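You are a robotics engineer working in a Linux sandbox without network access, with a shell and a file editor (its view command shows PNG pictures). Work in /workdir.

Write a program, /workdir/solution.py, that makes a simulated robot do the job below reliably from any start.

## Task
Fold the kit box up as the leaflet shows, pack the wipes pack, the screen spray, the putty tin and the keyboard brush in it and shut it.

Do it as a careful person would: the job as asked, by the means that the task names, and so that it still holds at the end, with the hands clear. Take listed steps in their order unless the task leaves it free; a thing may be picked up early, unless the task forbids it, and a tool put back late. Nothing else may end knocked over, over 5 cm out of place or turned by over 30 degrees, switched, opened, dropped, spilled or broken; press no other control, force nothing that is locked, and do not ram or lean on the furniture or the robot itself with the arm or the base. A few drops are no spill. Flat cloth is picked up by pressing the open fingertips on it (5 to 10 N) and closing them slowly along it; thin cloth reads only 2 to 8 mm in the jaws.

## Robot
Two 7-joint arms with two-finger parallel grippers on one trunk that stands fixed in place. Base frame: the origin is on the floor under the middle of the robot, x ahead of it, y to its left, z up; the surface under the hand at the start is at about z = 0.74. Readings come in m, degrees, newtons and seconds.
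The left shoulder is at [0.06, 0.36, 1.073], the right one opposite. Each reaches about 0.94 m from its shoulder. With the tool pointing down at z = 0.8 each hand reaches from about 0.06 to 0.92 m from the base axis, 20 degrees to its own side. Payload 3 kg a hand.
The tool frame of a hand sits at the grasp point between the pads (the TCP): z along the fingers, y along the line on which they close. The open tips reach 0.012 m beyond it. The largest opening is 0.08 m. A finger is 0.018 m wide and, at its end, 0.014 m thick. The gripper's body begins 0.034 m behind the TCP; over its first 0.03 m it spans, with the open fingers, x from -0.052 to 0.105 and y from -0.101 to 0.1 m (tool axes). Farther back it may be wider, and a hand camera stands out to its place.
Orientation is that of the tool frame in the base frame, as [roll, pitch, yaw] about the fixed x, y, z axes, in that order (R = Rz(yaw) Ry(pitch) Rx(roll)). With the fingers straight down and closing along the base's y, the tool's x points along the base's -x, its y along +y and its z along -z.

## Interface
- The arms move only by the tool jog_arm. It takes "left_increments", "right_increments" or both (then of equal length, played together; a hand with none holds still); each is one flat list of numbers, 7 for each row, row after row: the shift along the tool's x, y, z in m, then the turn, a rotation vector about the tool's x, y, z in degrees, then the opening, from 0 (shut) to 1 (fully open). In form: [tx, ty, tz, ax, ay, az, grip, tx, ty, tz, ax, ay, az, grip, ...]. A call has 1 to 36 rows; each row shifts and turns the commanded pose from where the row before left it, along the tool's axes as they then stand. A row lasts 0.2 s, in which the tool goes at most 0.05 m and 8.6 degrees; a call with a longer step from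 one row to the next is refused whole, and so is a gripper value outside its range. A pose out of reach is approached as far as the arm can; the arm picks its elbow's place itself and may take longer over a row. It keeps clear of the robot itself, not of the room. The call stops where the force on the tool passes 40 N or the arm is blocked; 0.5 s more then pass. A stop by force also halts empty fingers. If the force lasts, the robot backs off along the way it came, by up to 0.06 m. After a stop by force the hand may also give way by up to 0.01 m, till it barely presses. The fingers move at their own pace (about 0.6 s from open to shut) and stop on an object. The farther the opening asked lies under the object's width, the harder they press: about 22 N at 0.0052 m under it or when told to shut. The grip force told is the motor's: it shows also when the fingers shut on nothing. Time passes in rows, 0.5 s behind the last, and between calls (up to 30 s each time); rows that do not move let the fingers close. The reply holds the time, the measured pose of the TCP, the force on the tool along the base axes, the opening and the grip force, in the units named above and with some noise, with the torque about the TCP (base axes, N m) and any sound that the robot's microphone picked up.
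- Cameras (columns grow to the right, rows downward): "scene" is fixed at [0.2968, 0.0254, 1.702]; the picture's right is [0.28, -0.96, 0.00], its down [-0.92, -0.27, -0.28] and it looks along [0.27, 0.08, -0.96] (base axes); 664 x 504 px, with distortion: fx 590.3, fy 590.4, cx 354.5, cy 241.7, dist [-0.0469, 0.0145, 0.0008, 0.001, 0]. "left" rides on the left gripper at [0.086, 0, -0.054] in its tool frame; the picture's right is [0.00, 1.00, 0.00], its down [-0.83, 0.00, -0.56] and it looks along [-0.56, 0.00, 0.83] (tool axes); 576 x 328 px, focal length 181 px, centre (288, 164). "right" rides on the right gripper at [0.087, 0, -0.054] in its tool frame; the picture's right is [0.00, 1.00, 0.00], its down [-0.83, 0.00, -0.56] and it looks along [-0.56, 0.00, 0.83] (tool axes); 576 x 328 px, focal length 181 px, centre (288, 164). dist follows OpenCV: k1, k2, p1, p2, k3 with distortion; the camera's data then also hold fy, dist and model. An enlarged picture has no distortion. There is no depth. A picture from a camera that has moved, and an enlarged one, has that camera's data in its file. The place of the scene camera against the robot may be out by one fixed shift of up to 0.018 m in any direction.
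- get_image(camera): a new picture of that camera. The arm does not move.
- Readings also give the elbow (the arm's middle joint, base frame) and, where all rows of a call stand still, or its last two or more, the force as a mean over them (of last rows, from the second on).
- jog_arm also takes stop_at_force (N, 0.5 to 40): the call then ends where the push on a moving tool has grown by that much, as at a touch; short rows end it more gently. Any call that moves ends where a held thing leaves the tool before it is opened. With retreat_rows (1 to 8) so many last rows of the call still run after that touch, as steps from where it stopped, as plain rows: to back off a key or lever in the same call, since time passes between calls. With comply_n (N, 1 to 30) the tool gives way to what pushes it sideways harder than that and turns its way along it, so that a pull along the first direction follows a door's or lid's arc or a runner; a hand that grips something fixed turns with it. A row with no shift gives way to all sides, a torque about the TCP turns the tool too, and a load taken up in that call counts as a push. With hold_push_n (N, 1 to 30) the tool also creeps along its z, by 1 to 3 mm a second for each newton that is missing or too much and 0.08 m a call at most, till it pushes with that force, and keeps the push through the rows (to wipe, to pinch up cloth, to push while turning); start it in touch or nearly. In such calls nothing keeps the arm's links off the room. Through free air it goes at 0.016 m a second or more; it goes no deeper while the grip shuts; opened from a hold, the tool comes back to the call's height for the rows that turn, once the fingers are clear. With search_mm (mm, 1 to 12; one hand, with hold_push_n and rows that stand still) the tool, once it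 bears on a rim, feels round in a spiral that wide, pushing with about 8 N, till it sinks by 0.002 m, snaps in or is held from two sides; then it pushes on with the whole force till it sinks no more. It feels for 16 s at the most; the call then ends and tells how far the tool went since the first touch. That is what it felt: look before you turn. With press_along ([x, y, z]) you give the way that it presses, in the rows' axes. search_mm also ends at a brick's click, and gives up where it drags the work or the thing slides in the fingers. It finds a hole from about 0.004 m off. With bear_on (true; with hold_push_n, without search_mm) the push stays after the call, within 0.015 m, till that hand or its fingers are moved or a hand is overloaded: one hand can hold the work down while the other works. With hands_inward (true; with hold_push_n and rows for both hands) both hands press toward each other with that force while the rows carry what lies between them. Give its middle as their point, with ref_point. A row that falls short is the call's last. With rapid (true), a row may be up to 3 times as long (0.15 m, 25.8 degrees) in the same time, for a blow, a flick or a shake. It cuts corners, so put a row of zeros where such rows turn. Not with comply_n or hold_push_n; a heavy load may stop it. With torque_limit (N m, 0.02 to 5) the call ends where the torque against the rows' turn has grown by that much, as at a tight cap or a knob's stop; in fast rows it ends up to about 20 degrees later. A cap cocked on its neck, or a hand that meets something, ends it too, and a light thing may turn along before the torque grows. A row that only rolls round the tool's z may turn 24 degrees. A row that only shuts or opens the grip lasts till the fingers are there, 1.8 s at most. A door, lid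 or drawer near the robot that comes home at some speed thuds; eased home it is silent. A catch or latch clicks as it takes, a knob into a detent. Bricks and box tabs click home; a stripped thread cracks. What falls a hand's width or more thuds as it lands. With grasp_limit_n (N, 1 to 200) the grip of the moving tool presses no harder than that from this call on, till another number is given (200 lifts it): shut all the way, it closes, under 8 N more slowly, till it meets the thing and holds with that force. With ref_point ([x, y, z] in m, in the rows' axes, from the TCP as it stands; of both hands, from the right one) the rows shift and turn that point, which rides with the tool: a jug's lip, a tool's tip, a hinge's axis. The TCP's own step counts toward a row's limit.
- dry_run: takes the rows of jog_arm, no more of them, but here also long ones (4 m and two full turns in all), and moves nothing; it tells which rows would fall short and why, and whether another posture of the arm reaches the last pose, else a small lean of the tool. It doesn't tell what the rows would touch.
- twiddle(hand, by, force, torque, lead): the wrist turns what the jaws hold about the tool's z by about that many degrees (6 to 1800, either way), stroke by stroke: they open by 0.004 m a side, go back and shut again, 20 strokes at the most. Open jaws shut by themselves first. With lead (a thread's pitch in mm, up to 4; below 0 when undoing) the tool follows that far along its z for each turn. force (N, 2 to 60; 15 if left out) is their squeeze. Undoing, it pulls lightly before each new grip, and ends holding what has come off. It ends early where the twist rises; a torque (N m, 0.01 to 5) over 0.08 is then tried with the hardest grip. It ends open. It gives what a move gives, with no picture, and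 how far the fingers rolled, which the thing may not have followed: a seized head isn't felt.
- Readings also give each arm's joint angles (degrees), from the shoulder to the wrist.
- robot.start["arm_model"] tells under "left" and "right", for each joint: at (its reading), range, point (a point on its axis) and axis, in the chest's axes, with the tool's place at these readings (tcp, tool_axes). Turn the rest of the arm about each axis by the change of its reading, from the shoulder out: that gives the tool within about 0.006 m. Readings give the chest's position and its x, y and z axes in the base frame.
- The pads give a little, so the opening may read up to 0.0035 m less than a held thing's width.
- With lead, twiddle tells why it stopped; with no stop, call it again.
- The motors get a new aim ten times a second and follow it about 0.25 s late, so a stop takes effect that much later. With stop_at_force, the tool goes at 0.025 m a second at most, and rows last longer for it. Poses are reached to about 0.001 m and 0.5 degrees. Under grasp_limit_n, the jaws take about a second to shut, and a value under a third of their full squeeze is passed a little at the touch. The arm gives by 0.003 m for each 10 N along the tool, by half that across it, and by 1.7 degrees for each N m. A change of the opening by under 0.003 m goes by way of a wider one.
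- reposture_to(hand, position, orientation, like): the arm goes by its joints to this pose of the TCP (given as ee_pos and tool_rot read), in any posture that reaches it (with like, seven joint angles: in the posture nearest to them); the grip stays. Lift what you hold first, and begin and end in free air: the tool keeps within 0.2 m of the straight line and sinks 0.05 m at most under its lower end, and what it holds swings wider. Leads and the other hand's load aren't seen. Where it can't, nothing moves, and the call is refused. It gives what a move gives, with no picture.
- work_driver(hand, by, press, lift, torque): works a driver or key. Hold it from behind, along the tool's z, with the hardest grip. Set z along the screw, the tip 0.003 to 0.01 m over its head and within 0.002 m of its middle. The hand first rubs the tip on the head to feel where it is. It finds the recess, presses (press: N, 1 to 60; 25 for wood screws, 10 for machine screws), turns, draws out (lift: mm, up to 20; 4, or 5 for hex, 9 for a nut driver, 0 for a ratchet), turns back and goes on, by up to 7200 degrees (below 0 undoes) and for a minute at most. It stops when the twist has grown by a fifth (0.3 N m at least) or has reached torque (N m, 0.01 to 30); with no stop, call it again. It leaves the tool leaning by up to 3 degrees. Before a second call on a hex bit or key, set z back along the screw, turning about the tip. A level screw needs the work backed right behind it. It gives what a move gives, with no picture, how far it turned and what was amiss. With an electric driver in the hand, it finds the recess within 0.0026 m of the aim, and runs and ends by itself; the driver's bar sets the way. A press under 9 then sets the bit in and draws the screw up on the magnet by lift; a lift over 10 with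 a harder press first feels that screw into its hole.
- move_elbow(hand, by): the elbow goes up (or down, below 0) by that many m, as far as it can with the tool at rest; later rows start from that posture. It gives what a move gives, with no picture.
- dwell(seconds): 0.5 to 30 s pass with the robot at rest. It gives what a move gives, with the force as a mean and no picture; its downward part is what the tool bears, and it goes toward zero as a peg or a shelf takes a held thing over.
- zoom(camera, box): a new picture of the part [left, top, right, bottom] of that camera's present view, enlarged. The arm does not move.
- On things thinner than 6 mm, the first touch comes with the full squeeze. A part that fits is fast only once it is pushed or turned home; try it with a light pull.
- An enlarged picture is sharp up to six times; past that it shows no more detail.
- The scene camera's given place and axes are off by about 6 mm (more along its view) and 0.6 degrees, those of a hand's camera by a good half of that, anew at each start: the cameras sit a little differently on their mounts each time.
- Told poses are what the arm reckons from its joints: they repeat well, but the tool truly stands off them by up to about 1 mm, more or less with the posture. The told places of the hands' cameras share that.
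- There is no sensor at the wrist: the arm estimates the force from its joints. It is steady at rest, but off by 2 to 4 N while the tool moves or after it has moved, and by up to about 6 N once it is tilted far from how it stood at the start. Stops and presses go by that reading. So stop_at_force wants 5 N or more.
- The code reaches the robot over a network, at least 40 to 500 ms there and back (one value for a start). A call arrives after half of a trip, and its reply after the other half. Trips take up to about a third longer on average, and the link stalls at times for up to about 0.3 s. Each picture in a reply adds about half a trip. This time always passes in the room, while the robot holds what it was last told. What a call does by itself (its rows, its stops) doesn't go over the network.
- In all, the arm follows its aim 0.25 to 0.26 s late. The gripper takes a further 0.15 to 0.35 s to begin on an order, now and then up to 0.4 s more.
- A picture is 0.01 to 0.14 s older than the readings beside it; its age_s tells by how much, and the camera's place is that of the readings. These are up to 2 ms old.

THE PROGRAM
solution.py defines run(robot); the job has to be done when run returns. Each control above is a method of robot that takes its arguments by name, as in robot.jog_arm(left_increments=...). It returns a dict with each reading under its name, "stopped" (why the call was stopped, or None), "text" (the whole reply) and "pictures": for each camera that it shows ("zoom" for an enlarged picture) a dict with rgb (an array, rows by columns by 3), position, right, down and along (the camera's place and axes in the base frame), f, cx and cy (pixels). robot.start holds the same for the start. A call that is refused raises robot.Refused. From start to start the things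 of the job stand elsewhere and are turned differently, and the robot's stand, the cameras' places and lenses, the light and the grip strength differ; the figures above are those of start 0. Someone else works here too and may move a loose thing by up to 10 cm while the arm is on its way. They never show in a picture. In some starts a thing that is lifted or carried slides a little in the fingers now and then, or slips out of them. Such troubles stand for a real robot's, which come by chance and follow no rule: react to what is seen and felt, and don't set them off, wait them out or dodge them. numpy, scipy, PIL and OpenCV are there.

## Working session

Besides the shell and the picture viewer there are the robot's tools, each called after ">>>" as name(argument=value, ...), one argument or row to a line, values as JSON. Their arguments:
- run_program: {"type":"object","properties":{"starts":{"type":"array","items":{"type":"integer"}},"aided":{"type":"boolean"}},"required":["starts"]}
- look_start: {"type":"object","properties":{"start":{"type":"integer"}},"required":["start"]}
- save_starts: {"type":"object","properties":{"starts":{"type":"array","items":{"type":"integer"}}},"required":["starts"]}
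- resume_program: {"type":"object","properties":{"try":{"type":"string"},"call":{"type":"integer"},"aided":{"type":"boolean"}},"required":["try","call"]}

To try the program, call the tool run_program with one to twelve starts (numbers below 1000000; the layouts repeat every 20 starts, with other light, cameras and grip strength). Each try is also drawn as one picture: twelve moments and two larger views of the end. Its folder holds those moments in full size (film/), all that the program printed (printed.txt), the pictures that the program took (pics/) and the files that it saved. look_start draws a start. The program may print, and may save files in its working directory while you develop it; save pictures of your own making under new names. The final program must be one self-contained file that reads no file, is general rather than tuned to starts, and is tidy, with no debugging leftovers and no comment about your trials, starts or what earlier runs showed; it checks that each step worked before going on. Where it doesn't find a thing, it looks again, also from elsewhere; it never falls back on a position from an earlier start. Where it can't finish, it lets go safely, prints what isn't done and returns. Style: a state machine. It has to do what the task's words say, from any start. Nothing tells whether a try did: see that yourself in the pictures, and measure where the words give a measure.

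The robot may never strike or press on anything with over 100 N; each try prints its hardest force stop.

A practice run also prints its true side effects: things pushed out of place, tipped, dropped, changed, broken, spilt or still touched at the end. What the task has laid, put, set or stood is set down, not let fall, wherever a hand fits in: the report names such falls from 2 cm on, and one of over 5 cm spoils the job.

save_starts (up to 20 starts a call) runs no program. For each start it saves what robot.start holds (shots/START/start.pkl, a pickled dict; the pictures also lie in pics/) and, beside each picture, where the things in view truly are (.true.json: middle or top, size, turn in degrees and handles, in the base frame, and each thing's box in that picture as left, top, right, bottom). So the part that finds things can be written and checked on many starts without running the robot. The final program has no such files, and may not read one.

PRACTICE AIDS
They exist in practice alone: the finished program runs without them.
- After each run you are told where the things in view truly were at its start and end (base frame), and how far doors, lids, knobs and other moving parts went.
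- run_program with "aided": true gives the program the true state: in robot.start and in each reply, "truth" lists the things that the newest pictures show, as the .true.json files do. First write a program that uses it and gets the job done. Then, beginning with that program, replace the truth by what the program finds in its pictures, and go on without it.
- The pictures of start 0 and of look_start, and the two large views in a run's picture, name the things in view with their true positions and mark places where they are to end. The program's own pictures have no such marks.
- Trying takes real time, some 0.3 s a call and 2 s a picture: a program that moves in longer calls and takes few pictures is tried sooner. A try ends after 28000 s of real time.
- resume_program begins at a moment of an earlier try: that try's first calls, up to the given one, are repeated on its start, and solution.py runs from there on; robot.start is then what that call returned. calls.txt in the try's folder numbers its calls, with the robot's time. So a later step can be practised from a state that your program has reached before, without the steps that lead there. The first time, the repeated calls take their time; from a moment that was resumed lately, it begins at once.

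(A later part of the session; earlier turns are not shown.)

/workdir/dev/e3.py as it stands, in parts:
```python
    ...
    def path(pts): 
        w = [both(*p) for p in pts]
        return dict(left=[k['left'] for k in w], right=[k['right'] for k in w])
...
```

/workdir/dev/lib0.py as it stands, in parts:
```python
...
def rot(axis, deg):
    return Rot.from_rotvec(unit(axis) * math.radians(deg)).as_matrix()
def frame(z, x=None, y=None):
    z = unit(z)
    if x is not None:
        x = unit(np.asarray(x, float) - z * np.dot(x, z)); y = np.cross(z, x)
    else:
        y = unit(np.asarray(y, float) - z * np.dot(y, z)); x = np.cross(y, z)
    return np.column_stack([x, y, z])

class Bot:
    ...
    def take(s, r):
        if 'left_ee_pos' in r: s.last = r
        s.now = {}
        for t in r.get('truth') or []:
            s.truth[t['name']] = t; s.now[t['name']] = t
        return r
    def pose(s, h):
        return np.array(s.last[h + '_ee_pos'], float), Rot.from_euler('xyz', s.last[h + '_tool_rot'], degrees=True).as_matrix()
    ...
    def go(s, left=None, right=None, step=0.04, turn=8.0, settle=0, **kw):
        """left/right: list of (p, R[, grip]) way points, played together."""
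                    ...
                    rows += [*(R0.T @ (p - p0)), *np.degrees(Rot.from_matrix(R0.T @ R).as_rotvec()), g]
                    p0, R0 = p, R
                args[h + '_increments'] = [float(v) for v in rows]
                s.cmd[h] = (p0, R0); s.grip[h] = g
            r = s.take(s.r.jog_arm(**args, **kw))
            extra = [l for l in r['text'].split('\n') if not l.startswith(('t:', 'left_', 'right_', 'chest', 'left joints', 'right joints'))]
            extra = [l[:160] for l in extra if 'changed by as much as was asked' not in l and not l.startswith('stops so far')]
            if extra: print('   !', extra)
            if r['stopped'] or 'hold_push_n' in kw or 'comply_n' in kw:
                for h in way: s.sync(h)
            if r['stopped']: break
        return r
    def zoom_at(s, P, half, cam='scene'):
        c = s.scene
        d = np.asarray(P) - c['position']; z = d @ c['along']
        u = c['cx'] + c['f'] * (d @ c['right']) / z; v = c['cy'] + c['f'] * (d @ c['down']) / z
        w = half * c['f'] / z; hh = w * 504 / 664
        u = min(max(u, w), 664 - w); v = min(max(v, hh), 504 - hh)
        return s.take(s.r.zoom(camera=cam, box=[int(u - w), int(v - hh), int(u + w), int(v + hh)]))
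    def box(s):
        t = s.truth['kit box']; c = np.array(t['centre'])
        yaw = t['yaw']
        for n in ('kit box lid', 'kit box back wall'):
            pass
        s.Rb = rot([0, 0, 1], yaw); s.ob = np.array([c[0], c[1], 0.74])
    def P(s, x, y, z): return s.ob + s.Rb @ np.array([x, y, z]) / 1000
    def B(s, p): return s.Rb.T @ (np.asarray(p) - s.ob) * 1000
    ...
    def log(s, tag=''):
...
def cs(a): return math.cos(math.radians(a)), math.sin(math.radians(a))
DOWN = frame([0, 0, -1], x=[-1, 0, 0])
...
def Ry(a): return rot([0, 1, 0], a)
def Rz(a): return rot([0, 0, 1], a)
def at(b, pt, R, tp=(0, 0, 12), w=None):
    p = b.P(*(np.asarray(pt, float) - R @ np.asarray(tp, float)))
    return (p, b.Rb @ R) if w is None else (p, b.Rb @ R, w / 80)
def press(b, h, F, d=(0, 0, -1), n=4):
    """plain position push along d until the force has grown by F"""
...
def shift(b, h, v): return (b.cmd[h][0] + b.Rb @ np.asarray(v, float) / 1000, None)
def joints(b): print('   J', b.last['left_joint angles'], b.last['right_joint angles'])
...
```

View /workdir/tmp/a.png

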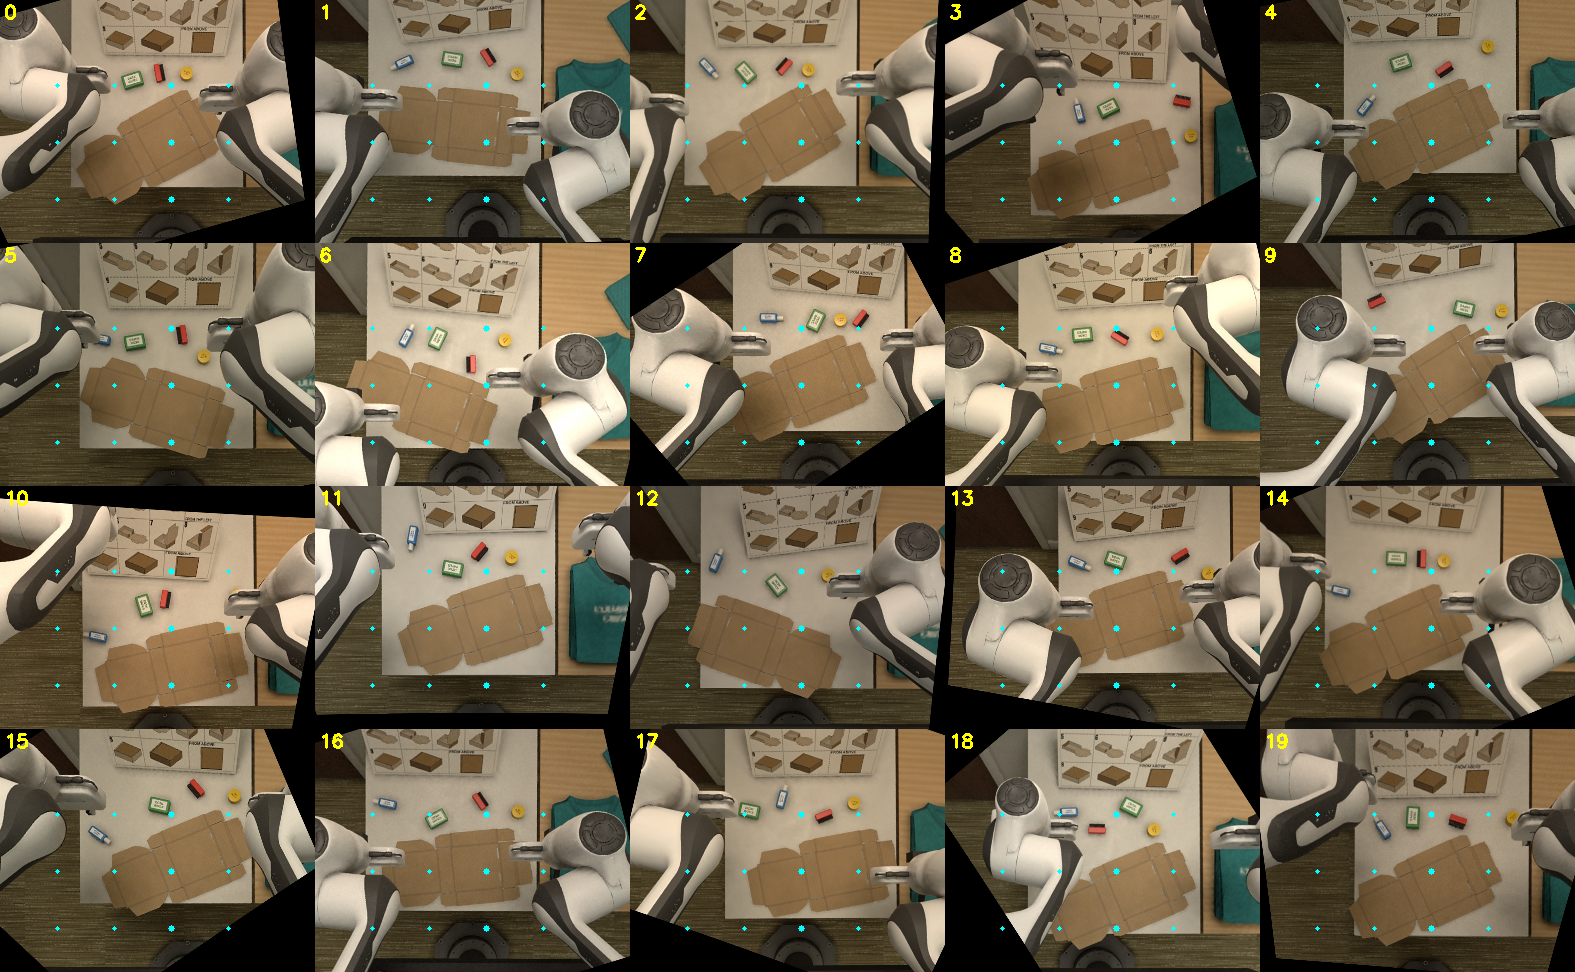

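```bash
cd /workdir; cat > tmp/ik.py <<'EOF'
import pickle, sys, numpy as np, math
sys.path.insert(0, '/workdir/dev')
from lib0 import *
from scipy.optimize import least_squares
st = pickle.load(open('/workdir/shots/0/start.pkl', 'rb'))
CH = np.array(st['chest position'])
def model(h): return st['arm_model'][h]
def fk(h, q):
    m = model(h); R = np.eye(3); p = np.zeros(3); pts = []
    J = m['joints'] if 'joints' in m else None
    for i in range(7):
        ax, pt, a0 = (J[i]['axis'], J[i]['point'], J[i]['at']) if J else (m['axis'][i], m['point'][i], m['at'][i])
        pt = np.array(pt); pts.append(R @ pt + p + CH)
        r = rot(ax, q[i] - a0); p = p + R @ (pt - r @ pt); R = R @ r
    return R @ np.array(m['tcp']) + p + CH, R @ np.array(m['tool_axes']).T, pts
if __name__ == '__main__':
    print(model('left')); print(fk('left', st['left_joint angles'])[:2], st['left_ee_pos'])
EOF
python3 tmp/ik.py
```

```text
{'at': [6.82, 0.71, 4.29, 129.54, -0.08, 49.78, 11.2], 'range': [[-164.0, 164.0], [-99.0, 99.0], [-164.0, 164.0], [6.0, 174.0], [-164.0, 164.0], [-33.0, 179.0], [-209.0, 119.0]], 'point': [[0.06, 0.36, 0.0], [0.06, 0.36, 0.0], [0.0639, 0.3595, 0.316], [0.1449, 0.3436, 0.315], [0.4847, 0.2767, 0.1298], [0.4847, 0.2767, 0.1298], [0.571, 0.2597, 0.0228]], 'axis': [[0.0, 0.0, -1.0], [0.1187, 0.9929, 0.0], [-0.0124, 0.0015, -0.9999], [0.1927, 0.9813, -0.0009], [-0.7488, 0.1477, 0.6461], [0.1936, 0.9811, 0.0001], [0.0006, -0.0002, 1.0]], 'slides': [False, False, False, False, False, False, False], 'tcp': [0.5709, 0.2597, -0.0772], 'tool_axes': [[-1.0, -0.0007, 0.0006], [-0.0007, 1.0, 0.0002], [-0.0006, 0.0002, -1.0]]}
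(array([0.6, 0.3, 1. ]), array([[-1., -0., -0.],
       [-0.,  1.,  0.],
       [ 0.,  0., -1.]])) [0.5707, 0.26, 0.9959]
```

```bash
cd /workdir; cat >> tmp/ik.py <<'EOF'

def ik(h, p, R, q0=None, pull=0.0005):
    m = model(h); lo, hi = np.array(m['range']).T
    q0 = np.array(m['at']) if q0 is None else np.array(q0)
    def res(q):
        pp, RR, _ = fk(h, q)
        return np.r_[(pp - p) * 1000, np.degrees(Rot.from_matrix(R.T @ RR).as_rotvec()) * 2, pull * 20 * (q - q0) * [0, 0, 1, 0, 0.3, 0, 0]]
    s = least_squares(res, np.clip(q0, lo + 3.1, hi - 3.1), bounds=(lo + 3, hi - 3), max_nfev=60)
    return s.x, np.linalg.norm(s.fun[:6])
EOF
cat > tmp/t1.py <<'EOF'
import sys; sys.path.insert(0, 'tmp')
from ik import *
np.set_printoptions(precision=0)
for h in ('left', 'right'):
  for x, y in ((0.27, 0.0), (0.27, 0.2), (0.35, 0.0), (0.35, 0.22), (0.45, 0.25)):
    for lean in (0, 15, 30):
        R = Ry(-lean) @ DOWN
        q, e = ik(h, np.array([x, y, 0.76]), R)
        print(h, x, y, lean, q, round(e, 1), fk(h, q)[2][3] * 100, fk(h, q)[2][4] * 100)
EOF
python3 tmp/t1.py
```

```text
left 0.27 0.0 0 [ 56.  22.   3. 150.  -7.   8.  65.] 0.0 [ 17.  20. 134.] [23.  8. 97.]
left 0.27 0.0 15 [ 82.  25. -26. 148. -57.   3. 116.] 0.0 [ 12.  17. 133.] [25.  8. 97.]
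left 0.27 0.0 30 [126.  42. -52. 154. -16.  -7.  99.] 0.0 [ -3.  12. 128.] [18.  9. 95.]
left 0.27 0.2 0 [ 52.  17. -27. 171. -52. -10.  77.] 0.0 [ 19.  26. 135.] [25. 29. 97.]
left 0.27 0.2 15 [ -63.   54.   66.  170. -124.   56.  116.] 0.0 [ 25.  57. 123.] [25. 28. 97.]
left 0.27 0.2 30 [ -62.   61.   64.  171. -133.   68.  116.] 20.5 [ 26.  59. 119.] [24. 27. 96.]
left 0.35 0.0 0 [ 47.  25.   3. 142.  -6.  13.  56.] 0.0 [ 20.  20. 132.] [30.  7. 97.]
left 0.35 0.0 15 [ 45.  26.   1. 139. -70.  12. 114.] 0.0 [ 21.  21. 132.] [33.  8. 97.]
left 0.35 0.0 30 [111.  44. -53. 147. -32. -10. 103.] 0.0 [  3.  10. 127.] [26.  9. 95.]
left 0.35 0.22 0 [ 25.  16.  -1. 166.  -4.  -2.  28.] 0.0 [ 21.  29. 135.] [27. 26. 97.]
left 0.35 0.22 15 [ 44.  23.  -9. 171.  11. -26.  25.] 0.0 [ 21.  23. 133.] [22. 26. 94.]
left 0.35 0.22 30 [ -79.   75.   60.  169. -148.   73.  101.] 0.0 [ 19.  66. 111.] [26. 31. 95.]
left 0.45 0.25 0 [ 12.  21.   2. 152.  -7.   7.  21.] 0.0 [ 25.  32. 134.] [37. 28. 97.]
left 0.45 0.25 15 [ 22.  25.   1. 158.  21. -18.   2.] 0.0 [ 25.  28. 132.] [31. 25. 94.]
left 0.45 0.25 30 [ 52.  33. -28. 160.   0. -30.  31.] 12.3 [ 23.  20. 130.] [30. 28. 92.]
right 0.27 0.0 0 [ 54.  22.   3. 150.  -9.   8.  66.] 0.0 [ 17. -20. 134.] [23. -8. 97.]
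right 0.27 0.0 15 [ 82.  25. -26. 148. -57.   3. 116.] 0.0 [ 12. -17. 133.] [25. -8. 97.]
right 0.27 0.0 30 [126.  41. -50. 155.  -7.  -7.  91.] 0.0 [ -3. -12. 127.] [17. -9. 94.]
right 0.27 0.2 0 [ 64.  38.   5. 114.  -6.  28.  74.] 0.0 [ 17. -12. 127.] [25. 12. 97.]
right 0.27 0.2 15 [ 68.  38.   2. 115. -37.  26. 103.] 0.0 [ 15. -12. 127.] [23. 11. 96.]
right 0.27 0.2 30 [ 93.  41. -21. 116. -42.  24. 116.] 0.0 [  8.  -9. 126.] [20. 12. 96.]
right 0.35 0.0 0 [ 46.  25.   4. 142.  -8.  13.  57.] 0.0 [ 20. -21. 132.] [30. -7. 97.]
right 0.35 0.0 15 [ 44.  26.   2. 139. -71.  12. 115.] 0.0 [ 21. -21. 132.] [33. -8. 97.]
right 0.35 0.0 30 [111.  44. -52. 147. -29. -10. 100.] 0.0 [  3. -10. 127.] [26. -9. 95.]
right 0.35 0.22 0 [ 59.  44.   5. 102.  -6.  34.  67.] 0.0 [ 20. -12. 124.] [32. 14. 97.]
right 0.35 0.22 15 [ 62.  43.   2. 105. -33.  29.  92.] 0.0 [ 19. -11. 125.] [30. 13. 96.]
right 0.35 0.22 30 [ 69.  44.  -3. 105. -56.  31. 116.] 0.0 [ 16. -10. 124.] [28. 14. 96.]
right 0.45 0.25 0 [54. 56.  5. 80. -6. 45. 60.] 0.0 [ 24. -11. 118.] [41. 17. 97.]
right 0.45 0.25 15 [ 57.  53.   3.  86. -26.  35.  79.] 0.0 [ 22. -11. 120.] [38. 16. 96.]
right 0.45 0.25 30 [ 59.  53.   1.  89. -52.  34. 103.] 0.0 [ 21. -10. 120.] [36. 16. 95.]
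```

```bash
cd /workdir; python3 - <<'EOF'
import json, glob
for s in range(20):
    T = {}
    for f in glob.glob(f'shots/{s}/pics/*.true.json'):
        d = json.load(open(f)); d = d['things'] if isinstance(d, dict) and 'things' in d else d
        for t in d: T[t['name']] = t
    k = T.get('kit box'); print(s, k and (k['centre'], k['yaw'], k['size']), end=' | ')
print()
EOF
cat > dev/e17.py <<'EOF'

NEAR = DOWN; FAR = Rz(180) @ DOWN; TOE = (-8.6, 0, 12)
HAND = {-1: 'right', 1: 'left'}; ORI = {-1: NEAR, 1: FAR}
def toe(b, sg, x, y, z, lean=0, w=None): return at(b, (sg * x, y, z), Ry(sg * lean) @ ORI[sg], TOE, w)
def tip(b, sg, x, y, z, w=None): return at(b, (sg * x, y, z), ORI[sg], w=w)
def run(robot):
    b = Bot(robot); b.scene = robot.start['pictures']['scene']; b.box()
    b.zoom_at(b.P(0, 100, 0), 0.16)
    Y = 50
    b.go(left=[at(b, (150, 120, 150), Rz(90 * k) @ DOWN, w=40) for k in (0, 1, 2)], right=[tip(b, -1, 130, 0, 150, 80)], turn=20, rapid=True); joints(b)
    b.go(left=[toe(b, 1, 134, Y, 4)], right=[tip(b, -1, 95, 150, 5)], settle=2)
    press(b, 'left', 4); z0 = b.B(b.pose('left')[0])[2] - 12 + 0.2
    b.go(left=toe(b, 1, 132, Y, z0), step=0.002, settle=1)
    press(b, 'right', 26); b.box(); b.log('pinned'); joints(b)
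    def arc(a, pre=7): return toe(b, 1, -78.8 + (207 - pre) * cs(a)[0], Y, z0 + (207 - pre) * cs(a)[1], min(a, 30) / 3)
    b.go(left=arc(0, 6), step=0.002, settle=1); b.log('a0')
    b.go(left=[arc(a) for a in (3, 6, 10, 15, 20)], step=0.02, settle=1); b.log('a20')
    b.go(left=[arc(a) for a in (25, 30, 35, 40, 45, 50, 55)], step=0.02, settle=1); b.log('a55')
    b.take(robot.dwell(seconds=2))
    b.go(left=[arc(a, 4) for a in (45, 35, 25)] + [arc(15, -10)], step=0.02, settle=1); b.log('a15')
    b.go(right=[shift(b, 'right', (0, 0, 9)), shift(b, 'right', (-2, 0, 25))], step=0.004, settle=1); b.log('off'); b.box()
    th = 20
    ex, ez = 157.6 + 49.5 * cs(th)[0], 49.5 * cs(th)[1]; L = math.hypot(ex, ez); a0 = math.degrees(math.atan2(ez, ex))
    b.go(left=[tip(b, 1, 95, 150, 60, 80), tip(b, 1, 95, 150, 5)], right=[toe(b, -1, 140, Y, 50, w=40), toe(b, -1, 134, Y, 4)], settle=2)
    press(b, 'left', 26); b.box(); b.log('pinned')
    def arc2(a, pre=5): return toe(b, -1, -78.8 + (L - pre) * cs(a + a0)[0], Y, 4 - ez + (L - pre) * cs(a + a0)[1])
    b.go(right=arc2(0), step=0.002, settle=1); b.log('push')
    b.go(right=[arc2(a) for a in (3, 6, 10, 15, 20)], step=0.02, settle=1); b.log('a20')
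    b.go(right=[arc2(a, 8) for a in (25, 30, 35, 40, 45, 50)], step=0.02, settle=1); b.log('a50'); joints(b)
    b.take(robot.dwell(seconds=2))
    b.go(right=[arc2(a, 4) for a in (45, 35, 25)] + [arc2(15, -12)], step=0.02, settle=1); b.log('a15')
    b.go(left=[shift(b, 'left', (0, 0, 9)), shift(b, 'left', (2, 0, 25))], step=0.004, settle=1); b.log('off')
EOF
cat dev/lib0.py dev/e17.py > solution.py
```

```text
0 ([0.513, 0.023, 0.741], 28.0, [0.158, 0.168, 0.003]) | 1 ([0.563, 0.041, 0.741], -6.0, [0.158, 0.168, 0.003]) | 2 ([0.528, 0.044, 0.741], 30.0, [0.158, 0.168, 0.003]) | 3 ([0.422, -0.013, 0.741], 18.0, [0.158, 0.168, 0.003]) | 4 ([0.556, -0.033, 0.741], 25.0, [0.158, 0.168, 0.003]) | 5 ([0.416, -0.025, 0.741], -18.0, [0.158, 0.168, 0.003]) | 6 ([0.437, 0.152, 0.741], -19.0, [0.158, 0.168, 0.003]) | 7 ([0.516, -0.04, 0.741], 22.0, [0.158, 0.168, 0.003]) | 8 ([0.433, -0.017, 0.741], 15.0, [0.158, 0.168, 0.003]) | 9 ([0.545, -0.061, 0.741], 32.0, [0.158, 0.168, 0.003]) | 10 ([0.39, -0.07, 0.741], 12.0, [0.158, 0.168, 0.003]) | 11 ([0.533, -0.03, 0.741], 18.0, [0.158, 0.168, 0.003]) | 12 ([0.458, 0.203, 0.741], 161.0, [0.158, 0.168, 0.003]) | 13 ([0.544, -0.06, 0.741], 17.0, [0.158, 0.168, 0.003]) | 14 ([0.475, 0.051, 0.741], 24.0, [0.158, 0.168, 0.003]) | 15 ([0.556, -0.095, 0.741], 22.0, [0.158, 0.168, 0.003]) | 16 ([0.497, 0.02, 0.741], 6.0, [0.158, 0.168, 0.003]) | 17 ([0.511, -0.153, 0.741], 10.0, [0.158, 0.168, 0.003]) | 18 ([0.449, -0.073, 0.741], 22.0, [0.158, 0.168, 0.003]) | 19 ([0.475, -0.047, 0.741], 25.0, [0.158, 0.168, 0.003]) | 
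```

>>> run_program(
  starts=[1],
  aided=true,
)

```text
start 1: the program ran to its end; ended at 100 s after 43 calls; force stops 0; side effects: none; picture: runs/032_start1/film.png
truly, at the start (base frame, m): kit box middle [0.563, 0.041, 0.741], turned -6.0 degrees; wipes pack middle [0.794, 0.116, 0.75], turned 81.0 degrees; kit box inside top [0.563, 0.043, 0.743], turned -6.0 degrees; screen spray middle [0.781, 0.29, 0.75], turned 24.0 degrees; putty tin middle [0.743, -0.104, 0.75], turned -140.0 degrees; keyboard brush middle [0.803, -0.006, 0.749], turned -148.0 degrees; kit box inner wall middle [0.546, -0.122, 0.741], turned to 0.0 degrees (shut 90.0, open 0.0); kit box wall top middle [0.549, -0.095, 0.741], turned to -0.0 degrees (shut 90.0, open 0.0); kit box front wall middle [0.552, -0.067, 0.741], turned to -0.0 degrees (shut 90.0, open 0.0); kit box left front ear middle [0.449, -0.057, 0.741], turned to -0.0 degrees (shut 90.0, open 0.0); kit box lid middle [0.586, 0.252, 0.741], turned to 0.0 degrees (shut 90.0, open 0.0); kit box lid flap middle [0.596, 0.351, 0.741], turned to 0.0 degrees (shut 90.0, open 0.0); kit box right front ear middle [0.655, -0.079, 0.741], turned to -0.0 degrees (shut 90.0, open 0.0); kit box right lid wing middle [0.679, 0.246, 0.741], turned to 0.0 degrees (shut 90.0, open 0.0); kit box left lid wing middle [0.493, 0.265, 0.741], turned to 0.0 degrees (shut 90.0, open 0.0); kit box back wall middle [0.575, 0.149, 0.741], turned to -0.0 degrees (shut 90.0, open 0.0)
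truly, at the end (base frame, m): kit box middle [0.563, 0.041, 0.741], turned -6.0 degrees; wipes pack middle [0.794, 0.116, 0.75], turned 81.0 degrees; kit box inside top [0.563, 0.043, 0.743], turned -6.0 degrees; screen spray middle [0.781, 0.29, 0.75], turned 24.0 degrees; putty tin middle [0.743, -0.104, 0.75], turned -140.0 degrees; keyboard brush middle [0.803, -0.006, 0.749], turned -148.0 degrees; kit box right lid wing middle [0.679, 0.246, 0.741], turned to 0.0 degrees (shut 90.0, open 0.0); kit box left front ear middle [0.449, -0.057, 0.741], turned to -0.0 degrees (shut 90.0, open 0.0); kit box right back ear middle [0.678, 0.138, 0.741], turned to 0.0 degrees (shut 90.0, open 0.0); kit box left side middle [0.46, 0.052, 0.741], turned to -0.0 degrees (shut 90.0, open 0.0); box leaflet middle [0.973, 0.09, 0.873], turned -83.0 degrees; kit box front wall middle [0.552, -0.067, 0.741], turned to -0.0 degrees (shut 90.0, open 0.0); kit box lid middle [0.586, 0.252, 0.741], turned to 0.0 degrees (shut 90.0, open 0.0); kit box wall top middle [0.549, -0.095, 0.741], turned to -0.0 degrees (shut 90.0, open 0.0); kit box inner wall middle [0.546, -0.122, 0.741], turned to 0.0 degrees (shut 90.0, open 0.0); kit box left back ear middle [0.472, 0.16, 0.741], turned to 0.0 degrees (shut 90.0, open 0.0)
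truly, parts that move: kit box inner wall turns from 90 (shut) to 0 (open) degrees: 0 at the start, 0 to 0 on the way, 0 at the end; kit box wall top turns from 90 (shut) to 0 (open) degrees: -0 at the start, -0 to -0 on the way, -0 at the end; kit box front wall turns from 90 (shut) to 0 (open) degrees: -0 at the start, -0 to -0 on the way, -0 at the end; kit box left front ear turns from 90 (shut) to 0 (open) degrees: -0 at the start, -0 to -0 on the way, -0 at the end; kit box lid turns from 90 (shut) to 0 (open) degrees: 0 at the start, 0 to 0 on the way, 0 at the end; kit box lid flap turns from 90 (shut) to 0 (open) degrees: 0 at the start, 0 to 0 on the way, 0 at the end; kit box right front ear turns from 90 (shut) to 0 (open) degrees: -0 at the start, -0 to -0 on the way, -0 at the end; kit box right lid wing turns from 90 (shut) to 0 (open) degrees: 0 at the start, 0 to 0 on the way, 0 at the end
   ! ['left hand out of reach, approached as far as the arm can: row 15 (row 15: the arm would meet the other arm; short by 0.0 m and 18.0 degrees)']
   J [48.8, 44.5, -39.1, 89.1, 31.7, 57.8, 118.8] [32.4, 16.1, 15.6, 125.5, -7.1, 39.1, 59.0]
   ! ['left hand out of reach, approached as far as the arm can: row 1 (row 1: the arm would meet the other arm; short by 0.025 m and 0.0 degrees)']
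pinned t=52 | L [149.1 118.9 309.4] F[0.1 0.1 0.4] w40 | R [-123.8   24.4   89.7] F[-0.1 -1.2  0.6] w80 |  box[0. 0. 1.] yaw-6 tilt0
   J [56.8, 39.9, -54.3, 81.0, 32.7, 75.5, 119.1] [35.5, 28.0, 13.1, 120.1, -11.7, 33.0, 62.9]
a0 t=55 | L [143.2 127.6 309.5] F[ 0.4 -2.8  0.6] w40 | R [-123.8   24.4   89.7] F[ 0.4 -1.9  0.8] w80 |  box[0. 0. 1.] yaw-6 tilt0
a20 t=57 | L [136.8 137.4 376.7] F[ 0.5 -1.7  0.5] w40 | R [-123.8   24.4   89.7] F[ 0.3 -1.6  0.7] w80 |  box[0. 0. 1.] yaw-6 tilt0
a55 t=59 | L [ 96.3 197.5 471.7] F[ 0.1 -0.5  1.2] w40 | R [-123.9   24.4   89.7] F[ 0.5 -1.3  0.6] w80 |  box[0. 0. 1.] yaw-6 tilt0
a15 t=65 | L [149.2 119.8 364.5] F[-0.5  0.1  0.3] w40 | R [-124.    24.4   89.7] F[ 0.1 -1.1  0.7] w80 |  box[0. 0. 1.] yaw-6 tilt0
off t=67 | L [149.2 119.8 364.5] F[-0.2  0.4 -0.4] w40 | R [-126.1   25.   115. ] F[-0.4  0.6  0.4] w80 |  box[0. 0. 1.] yaw-6 tilt0
pinned t=85 | L [206.4 213.5 128.7] F[-1.6  0.2  2.4] w80 | R [-172.1  -74.9  136.2] F[0.8 0.1 0.4] w40 |  box[0. 0. 1.] yaw-6 tilt0
push t=87 | L [206.4 213.5 128.7] F[-1.  -0.9  0.4] w80 | R [-157.8  -74.8  136.2] F[ 0.1 -0.7  0.5] w40 |  box[0. 0. 1.] yaw-6 tilt0
a20 t=89 | L [206.4 213.4 128.7] F[-1.  -0.4  0.8] w80 | R [-140.   -75.2  202.9] F[-0.8 -0.8 -0.1] w40 |  box[0. 0. 1.] yaw-6 tilt0
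a50 t=92 | L [206.4 213.5 128.7] F[-0.3 -1.2 -0.1] w80 | R [-72.1 -75.6 279.4] F[-0.7 -0.2  0.6] w40 |  box[0. 0. 1.] yaw-6 tilt0
   J [43.3, 62.2, -52.0, 73.3, 49.0, 67.3, 106.5] [25.2, 1.8, 13.2, 124.5, -0.7, 53.7, 44.7]
a15 t=97 | L [206.4 213.5 128.7] F[ 0.3 -0.3 -0.5] w80 | R [-162.7  -75.1  193.1] F[0.2 0.3 1.3] w40 |  box[0. 0. 1.] yaw-6 tilt0
off t=100 | L [207.  211.6 153.6] F[-0.3 -1.7 -0.9] w80 | R [-162.6  -75.3  193. ] F[0.  0.6 0.4] w40 |  box[0. 0. 1.] yaw-6 tilt0
```

```bash
cd /workdir; python3 - <<'EOF'
s = open('dev/lib0.py').read()
s = s.replace("""            if r['stopped'] or 'hold_push_n'""", """            if 'out of reach' in r['text']:
                joints(s); s.log('SHORT'); raise SystemExit
            if r['stopped'] or 'hold_push_n'""")
open('dev/lib0.py', 'w').write(s)
s = open('dev/e17.py').read()
s = s.replace("Rz(90 * k) @ DOWN, w=40", "Rz(-90 * k) @ DOWN, w=40")
open('dev/e17.py', 'w').write(s)
EOF
cat dev/lib0.py dev/e17.py > solution.py
```

```text
(no output)
```

>>> run_program(
  starts=[1],
  aided=true,
)

```text
start 1: the program ran to its end; ended at 60 s after 28 calls; force stops 0; side effects: kit box right dust is still touched; kit box right back ear is still touched; picture: runs/033_start1/film.png
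truly, at the start (base frame, m): kit box middle [0.563, 0.041, 0.741], turned -6.0 degrees; wipes pack middle [0.794, 0.116, 0.75], turned 81.0 degrees; kit box inside top [0.563, 0.043, 0.743], turned -6.0 degrees; screen spray middle [0.781, 0.29, 0.75], turned 24.0 degrees; putty tin middle [0.743, -0.104, 0.75], turned -140.0 degrees; keyboard brush middle [0.803, -0.006, 0.749], turned -148.0 degrees; kit box inner wall middle [0.546, -0.122, 0.741], turned to 0.0 degrees (shut 90.0, open 0.0); kit box wall top middle [0.549, -0.095, 0.741], turned to -0.0 degrees (shut 90.0, open 0.0); kit box front wall middle [0.552, -0.067, 0.741], turned to -0.0 degrees (shut 90.0, open 0.0); kit box left front ear middle [0.449, -0.057, 0.741], turned to -0.0 degrees (shut 90.0, open 0.0); kit box lid middle [0.586, 0.252, 0.741], turned to 0.0 degrees (shut 90.0, open 0.0); kit box lid flap middle [0.596, 0.351, 0.741], turned to 0.0 degrees (shut 90.0, open 0.0); kit box right front ear middle [0.655, -0.079, 0.741], turned to -0.0 degrees (shut 90.0, open 0.0); kit box right lid wing middle [0.679, 0.246, 0.741], turned to 0.0 degrees (shut 90.0, open 0.0); kit box left lid wing middle [0.493, 0.265, 0.741], turned to 0.0 degrees (shut 90.0, open 0.0); kit box back wall middle [0.575, 0.149, 0.741], turned to -0.0 degrees (shut 90.0, open 0.0)
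truly, at the end (base frame, m): kit box middle [0.564, 0.041, 0.742], turned -6.0 degrees; wipes pack middle [0.794, 0.116, 0.75], turned 81.0 degrees; kit box inside top [0.564, 0.043, 0.743], turned -6.0 degrees; screen spray middle [0.781, 0.29, 0.75], turned 24.0 degrees; putty tin middle [0.743, -0.104, 0.75], turned -140.0 degrees; keyboard brush middle [0.803, -0.006, 0.749], turned -148.0 degrees; kit box right back ear middle [0.678, 0.138, 0.741], turned to -0.0 degrees (shut 90.0, open 0.0); kit box right lid wing middle [0.679, 0.245, 0.741], turned to -0.0 degrees (shut 90.0, open 0.0); kit box back wall middle [0.575, 0.149, 0.741], turned to 0.0 degrees (shut 90.0, open 0.0); kit box lid middle [0.586, 0.252, 0.741], turned to 0.0 degrees (shut 90.0, open 0.0); kit box left side middle [0.46, 0.052, 0.742], turned to -0.0 degrees (shut 90.0, open 0.0); kit box left back ear middle [0.472, 0.16, 0.742], turned to 0.0 degrees (shut 90.0, open 0.0); kit box right side middle [0.667, 0.03, 0.741], turned to 0.0 degrees (shut 90.0, open 0.0); kit box lid flap middle [0.597, 0.351, 0.742], turned to 0.0 degrees (shut 90.0, open 0.0); kit box left front ear middle [0.449, -0.057, 0.742], turned to -0.0 degrees (shut 90.0, open 0.0); kit box left lid wing middle [0.494, 0.265, 0.742], turned to -0.0 degrees (shut 90.0, open 0.0)
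truly, parts that move: kit box inner wall turns from 90 (shut) to 0 (open) degrees: 0 at the start, 0 to 0 on the way, 0 at the end; kit box wall top turns from 90 (shut) to 0 (open) degrees: -0 at the start, -0 to -0 on the way, -0 at the end; kit box front wall turns from 90 (shut) to 0 (open) degrees: -0 at the start, -0 to -0 on the way, -0 at the end; kit box left front ear turns from 90 (shut) to 0 (open) degrees: -0 at the start, -0 to -0 on the way, -0 at the end; kit box lid turns from 90 (shut) to 0 (open) degrees: 0 at the start, 0 to 0 on the way, 0 at the end; kit box lid flap turns from 90 (shut) to 0 (open) degrees: 0 at the start, 0 to 0 on the way, 0 at the end; kit box right front ear turns from 90 (shut) to 0 (open) degrees: -0 at the start, -0 to -0 on the way, -0 at the end; kit box right lid wing turns from 90 (shut) to 0 (open) degrees: 0 at the start, 0 to 0 on the way, -0 at the end
   J [-11.0, 43.4, 36.5, 89.3, -29.3, 57.1, -152.1] [32.4, 16.1, 15.7, 125.4, -7.0, 39.2, 58.7]
   ! ['stopped in row 6 (left hand): the arm was blocked (arm near the other arm); the commanded pose is now the measured one']
pinned t=30 | L [140.4  48.3  61.7] F[-0.4 -0.5 -0.3] w40 | R [-106.5   98.9   17.8] F[ 0.7 -0.2  0.4] w80 |  box[0. 0. 1.] yaw-6 tilt0
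   J [-21.8, 77.3, 68.3, 82.2, -73.8, 71.0, -130.6] [40.9, 46.1, 11.0, 100.2, -13.8, 35.5, 65.9]
a0 t=32 | L [131.   48.1  62.1] F[ 1.8 -0.8  1.4] w40 | R [-106.5   98.9   17.8] F[ 1.1 -0.3  0.8] w80 |  box[0. 0. 1.] yaw-6 tilt0
a20 t=34 | L [118.9  47.7 129.6] F[ 0.8 -1.9  0.4] w40 | R [-106.5   98.9   17.8] F[ 0.7 -0.1  0.5] w80 |  box[0. 0. 1.] yaw-6 tilt0
a55 t=36 | L [ 45.7  48.6 224.7] F[ 0.7 -1.   0.2] w40 | R [-106.6   99.    17.8] F[1.1 0.  0.1] w80 |  box[0. 0. 1.] yaw-6 tilt0
a15 t=42 | L [140.4  48.1 117. ] F[-0.5 -0.4  0.7] w40 | R [-106.5   98.8   17.7] F[ 0.3 -0.5  1.5] w80 |  box[0. 0. 1.] yaw-6 tilt0
off t=44 | L [140.3  48.3 117.3] F[ 0.4 -0.3  1.1] w40 | R [-108.4   99.6   43. ] F[-0.4  0.3  0.9] w80 |  box[0. 0. 1.] yaw-6 tilt0
pinned t=54 | L [ 94.9 147.9  15. ] F[-6.   3.7 24.9] w80 | R [-144.3   50.7   18.1] F[ 0.6 -0.9  0.9] w40 |  box[0. 0. 2.] yaw-6 tilt0
push t=56 | L [ 94.9 147.9  15. ] F[-5.9  3.2 24.9] w80 | R [-130.3   50.9   17.7] F[-0.3 -1.1  0.9] w40 |  box[0. 0. 2.] yaw-6 tilt0
a20 t=58 | L [ 94.9 147.9  15. ] F[-5.8  3.2 25.3] w80 | R [-112.    50.2   84.7] F[ 0.2 -0.1  1. ] w40 |  box[0. 0. 2.] yaw-6 tilt0
   ! ['right hand out of reach, approached as far as the arm can: row 3 (row 3: the arm would meet the other arm; short by 0.014 m and 0.0 degrees)']
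   J [-37.9, 76.8, 65.7, 98.4, -79.5, 64.5, -131.1] [35.3, 30.4, 12.9, 110.9, -10.3, 39.7, 60.4]
SHORT t=60 | L [ 95.  147.8  15. ] F[-5.5  2.8 25.1] w80 | R [-90.7  50.7 115.5] F[ 0.3 -0.5 -0.2] w40 |  box[0. 0. 2.] yaw-6 tilt0
```

```bash
cd /workdir; cat > tmp/t2.py <<'EOF'
import sys; sys.path.insert(0, 'tmp')
from ik import *
np.set_printoptions(precision=0)
def segs(h, q):
    p, R, P = fk(h, q)
    return dict(upper=(P[0], P[2]), elbow=(P[2], P[3]), fore=(P[3], P[4]), wrist=(P[4], p - R[:, 2] * 0.207), flange=(p - R[:, 2] * 0.24, p - R[:, 2] * 0.09), bar=(p - R[:, 2] * 0.065 + R[:, 1] * 0.07, p - R[:, 2] * 0.065 - R[:, 1] * 0.07))
def sd(a, b):
    t = np.linspace(0, 1, 25)[:, None]; A = a[0] + t * (a[1] - a[0]); B = b[0] + t * (b[1] - b[0])
    return np.linalg.norm(A[:, None] - B[None], axis=2).min()
def near(ql, qr, n=4):
    L, R = segs('left', ql), segs('right', qr)
    return sorted((round(sd(L[a], R[b]) * 1000), a, b) for a in L for b in R)[:n]
if __name__ == '__main__':
    for ql, qr in (([-21.8,77.3,68.3,82.2,-73.8,71,-130.6], [40.9,46.1,11,100.2,-13.8,35.5,65.9]), ([-37.9,76.8,65.7,98.4,-79.5,64.5,-131.1], [35.3,30.4,12.9,110.9,-10.3,39.7,60.4]), ([48.8, 44.5, -39.1, 89.1, 31.7, 57.8, 118.8], [32.4, 16.1, 15.6, 125.5, -7.1, 39.1, 59.0])):
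        print(near(ql, qr)); print([p * 100 for p in fk('left', ql)[2][2:]], [p * 100 for p in fk('right', qr)[2][2:]])
EOF
python3 tmp/t2.py; grep -h "   J" runs/023_start1/printed.txt; ls runs/033_start1/film
```

```text
[(134, 'fore', 'flange'), (149, 'fore', 'wrist'), (189, 'wrist', 'flange'), (194, 'wrist', 'wrist')]
[array([ 35.,  47., 114.]), array([ 38.,  41., 111.]), array([ 66.,  15., 101.]), array([ 66.,  15., 101.]), array([71.,  7., 90.])] [array([ 23., -21., 129.]), array([ 26., -16., 123.]), array([42.,  8., 97.]), array([42.,  8., 97.]), array([47., 15., 86.])]
[(161, 'fore', 'bar'), (163, 'wrist', 'bar'), (187, 'flange', 'bar'), (203, 'wrist', 'flange')]
[array([ 30.,  55., 115.]), array([ 36.,  49., 111.]), array([62., 25., 96.]), array([62., 25., 96.]), array([67., 18., 85.])] [array([ 19., -27., 135.]), array([ 24., -21., 130.]), array([ 43.,   3., 106.]), array([ 43.,   3., 106.]), array([48., 10., 95.])]
[(124, 'fore', 'flange'), (137, 'fore', 'wrist'), (208, 'fore', 'bar'), (212, 'fore', 'fore')]
[array([ 21.,  19., 130.]), array([ 28.,  19., 125.]), array([ 64.,  15., 111.]), array([ 64.,  15., 111.]), array([ 73.,  15., 100.])] [array([ 13., -31., 138.]), array([ 19., -25., 135.]), array([ 38.,  -2., 111.]), array([ 38.,  -2., 111.]), array([ 43.,   5., 100.])]
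   J [61.1, 31.7, -28.1, 137.0, -38.0, -4.8, 71.2] [9.6, 61.7, 33.3, 73.4, -17.4, 68.9, -133.4]
   J [14.1, 34.3, 7.8, 124.5, -12.2, 21.6, 25.5] [11.0, 40.5, 19.3, 114.0, 0.7, 19.6, -59.4]
   J [14.2, 34.4, 7.7, 124.5, -12.1, 21.5, 25.8] [15.1, 32.8, 20.3, 129.9, 5.0, 10.0, -57.1]
00_0s.png
01_8s.png
02_15s.png
03_20s.png
04_26s.png
05_32s.png
06_32s.png
07_39s.png
08_45s.png
09_50s.png
10_56s.png
11_60s.png
```

View /workdir/runs/033_start1/film.png

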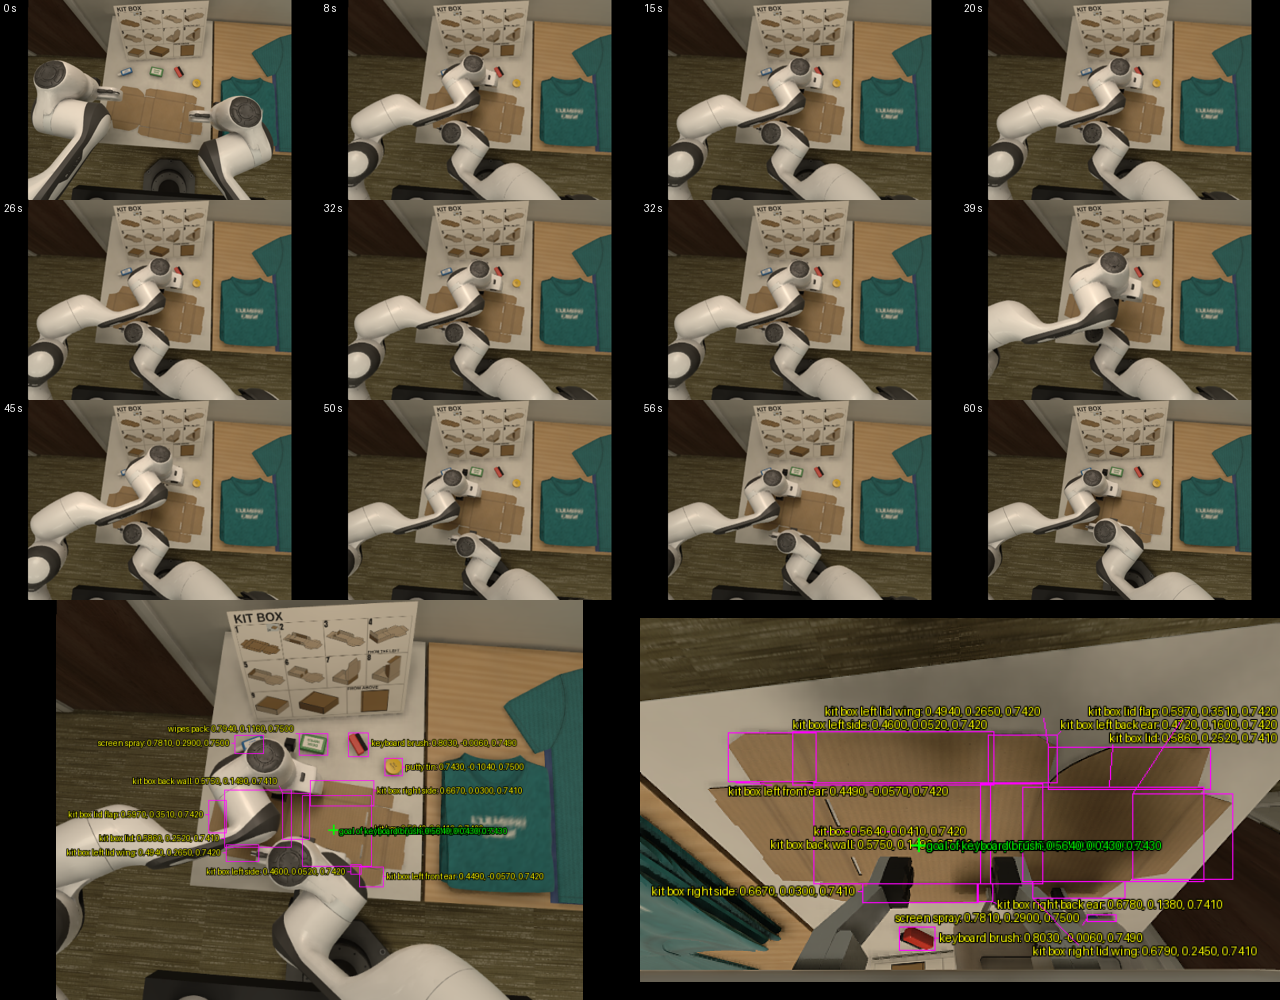

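```bash
cd /workdir; cat >> dev/lib0.py <<'EOF'

TOE = (-8.6, 0, 12)
def LEN(sg): return frame([0, 0, -1], x=[sg, 0, 0])
def TRV(sg): return frame([0, 0, -1], x=[0, sg, 0])
EOF
cat > dev/e18.py <<'EOF'

def toe(b, sg, x, y, z, lean=0, w=None): return at(b, (sg * x, y, z), Ry(sg * lean) @ LEN(-1), (sg * 8.6, 0, 12), w)
def over(b, h, R, sg, hx, L, y, th, pre):
    c, s = cs(th)
    if th <= 100:
        ex, ez = hx + L * c + 1.5 * s, 1.5 + L * s - 1.5 * c
        z = max(4, ez - 10); x = ex + (ez - z) * 0.325
    else:
        r = L - 8; x, z = hx + r * c + 1.5 * s, 1.5 + r * s - 1.5 * c
    return at(b, (sg * (x + 14.3 - pre), y, z), R, w=0)
def run(robot):
    b = Bot(robot); b.scene = robot.start['pictures']['scene']; b.box()
    b.zoom_at(b.P(0, 120, 0), 0.15)
    Y = 30; XP = 100
    b.go(left=[at(b, (-XP, 150, 120), LEN(-1), w=80), at(b, (-XP, 150, 5), LEN(-1))], right=[toe(b, 1, 134, Y, 120, 0, 40), toe(b, 1, 134, Y, 4)], settle=2)
    press(b, 'right', 4); z0 = b.B(b.pose('right')[0])[2] - 12 + 0.2
    b.go(right=toe(b, 1, 132, Y, z0), step=0.002, settle=1)
    press(b, 'left', 28); b.box(); b.log('pinned'); joints(b)
    def arc(a, pre=7): return toe(b, 1, -78.8 + (207 - pre) * cs(a)[0], Y, z0 + (207 - pre) * cs(a)[1], min(a, 30) / 3)
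    b.go(right=arc(0, 6), step=0.002, settle=1); b.log('a0')
    b.go(right=[arc(a) for a in (3, 6, 10, 15, 20)], step=0.02, settle=1); b.log('a20')
    b.go(right=[arc(a) for a in (25, 30, 35, 40, 45, 50, 56)], step=0.02, settle=1); b.log('a56')
    b.take(robot.dwell(seconds=2))
    b.go(right=[arc(a, 4) for a in (45, 35, 25)] + [arc(15, -10)], step=0.02, settle=1); b.log('a15')
    b.go(left=[shift(b, 'left', (0, 0, 9)), shift(b, 'left', (-2, 0, 30))], step=0.004, settle=1); b.log('off'); b.box()
    th = 25
    ex, ez = 157.6 + 49.5 * cs(th)[0], 49.5 * cs(th)[1]; L = math.hypot(ex, ez); a0 = math.degrees(math.atan2(ez, ex))
    b.go(left=[at(b, (-XP, 200, 80), LEN(-1)), at(b, (0, 220, 80), TRV(1)), at(b, (XP, 150, 60), LEN(1)), at(b, (XP, 150, 5), LEN(1))], right=[toe(b, 1, 120, -30, 80), toe(b, -1, 100, -30, 80), toe(b, -1, 140, Y, 50, w=40), toe(b, -1, 134, Y, 4)], settle=2)
    press(b, 'left', 28); b.box(); b.log('pinned'); joints(b)
    def arc2(a, pre=5): return toe(b, -1, -78.8 + (L - pre) * cs(a + a0)[0], Y, 8 - ez + (L - pre) * cs(a + a0)[1])
    b.go(right=arc2(0), step=0.002, settle=1); b.log('push')
    b.go(right=[arc2(a) for a in (3, 6, 10, 15, 20)], step=0.02, settle=1); b.log('a20')
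    b.go(right=[arc2(a, 8) for a in (25, 30, 35, 40, 45, 52)], step=0.02, settle=1); b.log('a52'); joints(b)
    b.take(robot.dwell(seconds=2))
    b.go(right=[arc2(a, 4) for a in (45, 35, 25)] + [arc2(15, -12)], step=0.02, settle=1); b.log('a15')
    b.go(left=[shift(b, 'left', (0, 0, 9)), shift(b, 'left', (2, 0, 30))], step=0.004, settle=1); b.log('off'); b.box()
    b.go(left=[at(b, (XP, 200, 80), LEN(1)), at(b, (0, 215, 80), TRV(1)), at(b, (0, 215, 5), TRV(1))], right=[at(b, (-150, 30, 90), LEN(-1), w=0), at(b, (-150, 70, 80), TRV(-1))], settle=2)
    press(b, 'left', 30); b.box(); b.log('held'); joints(b)
    for sg in (-1, 1):
        f = lambda th, pre: over(b, 'right', TRV(-1), sg, 78.8, 49.5, 68, th, pre)
        b.go(right=[at(b, (sg * 150, 68, 70), TRV(-1)), f(25, -6)], settle=1)
        b.go(right=[f(25, 0), f(35, 3), f(45, 5), f(60, 7), f(75, 7), f(90, 7)], step=0.006, settle=1); b.log('90')
        b.go(right=[f(110, 7), f(125, 6), f(135, 5)], step=0.006, settle=1); b.log('135')
        b.take(robot.dwell(seconds=2))
        b.go(right=[f(120, 2), f(100, 0), f(80, -3), f(70, -8), at(b, (sg * 125, 68, 70), TRV(-1))], step=0.012, settle=1); b.log('rel')
EOF
cat dev/lib0.py dev/e18.py > solution.py
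```

```text
(no output)
```

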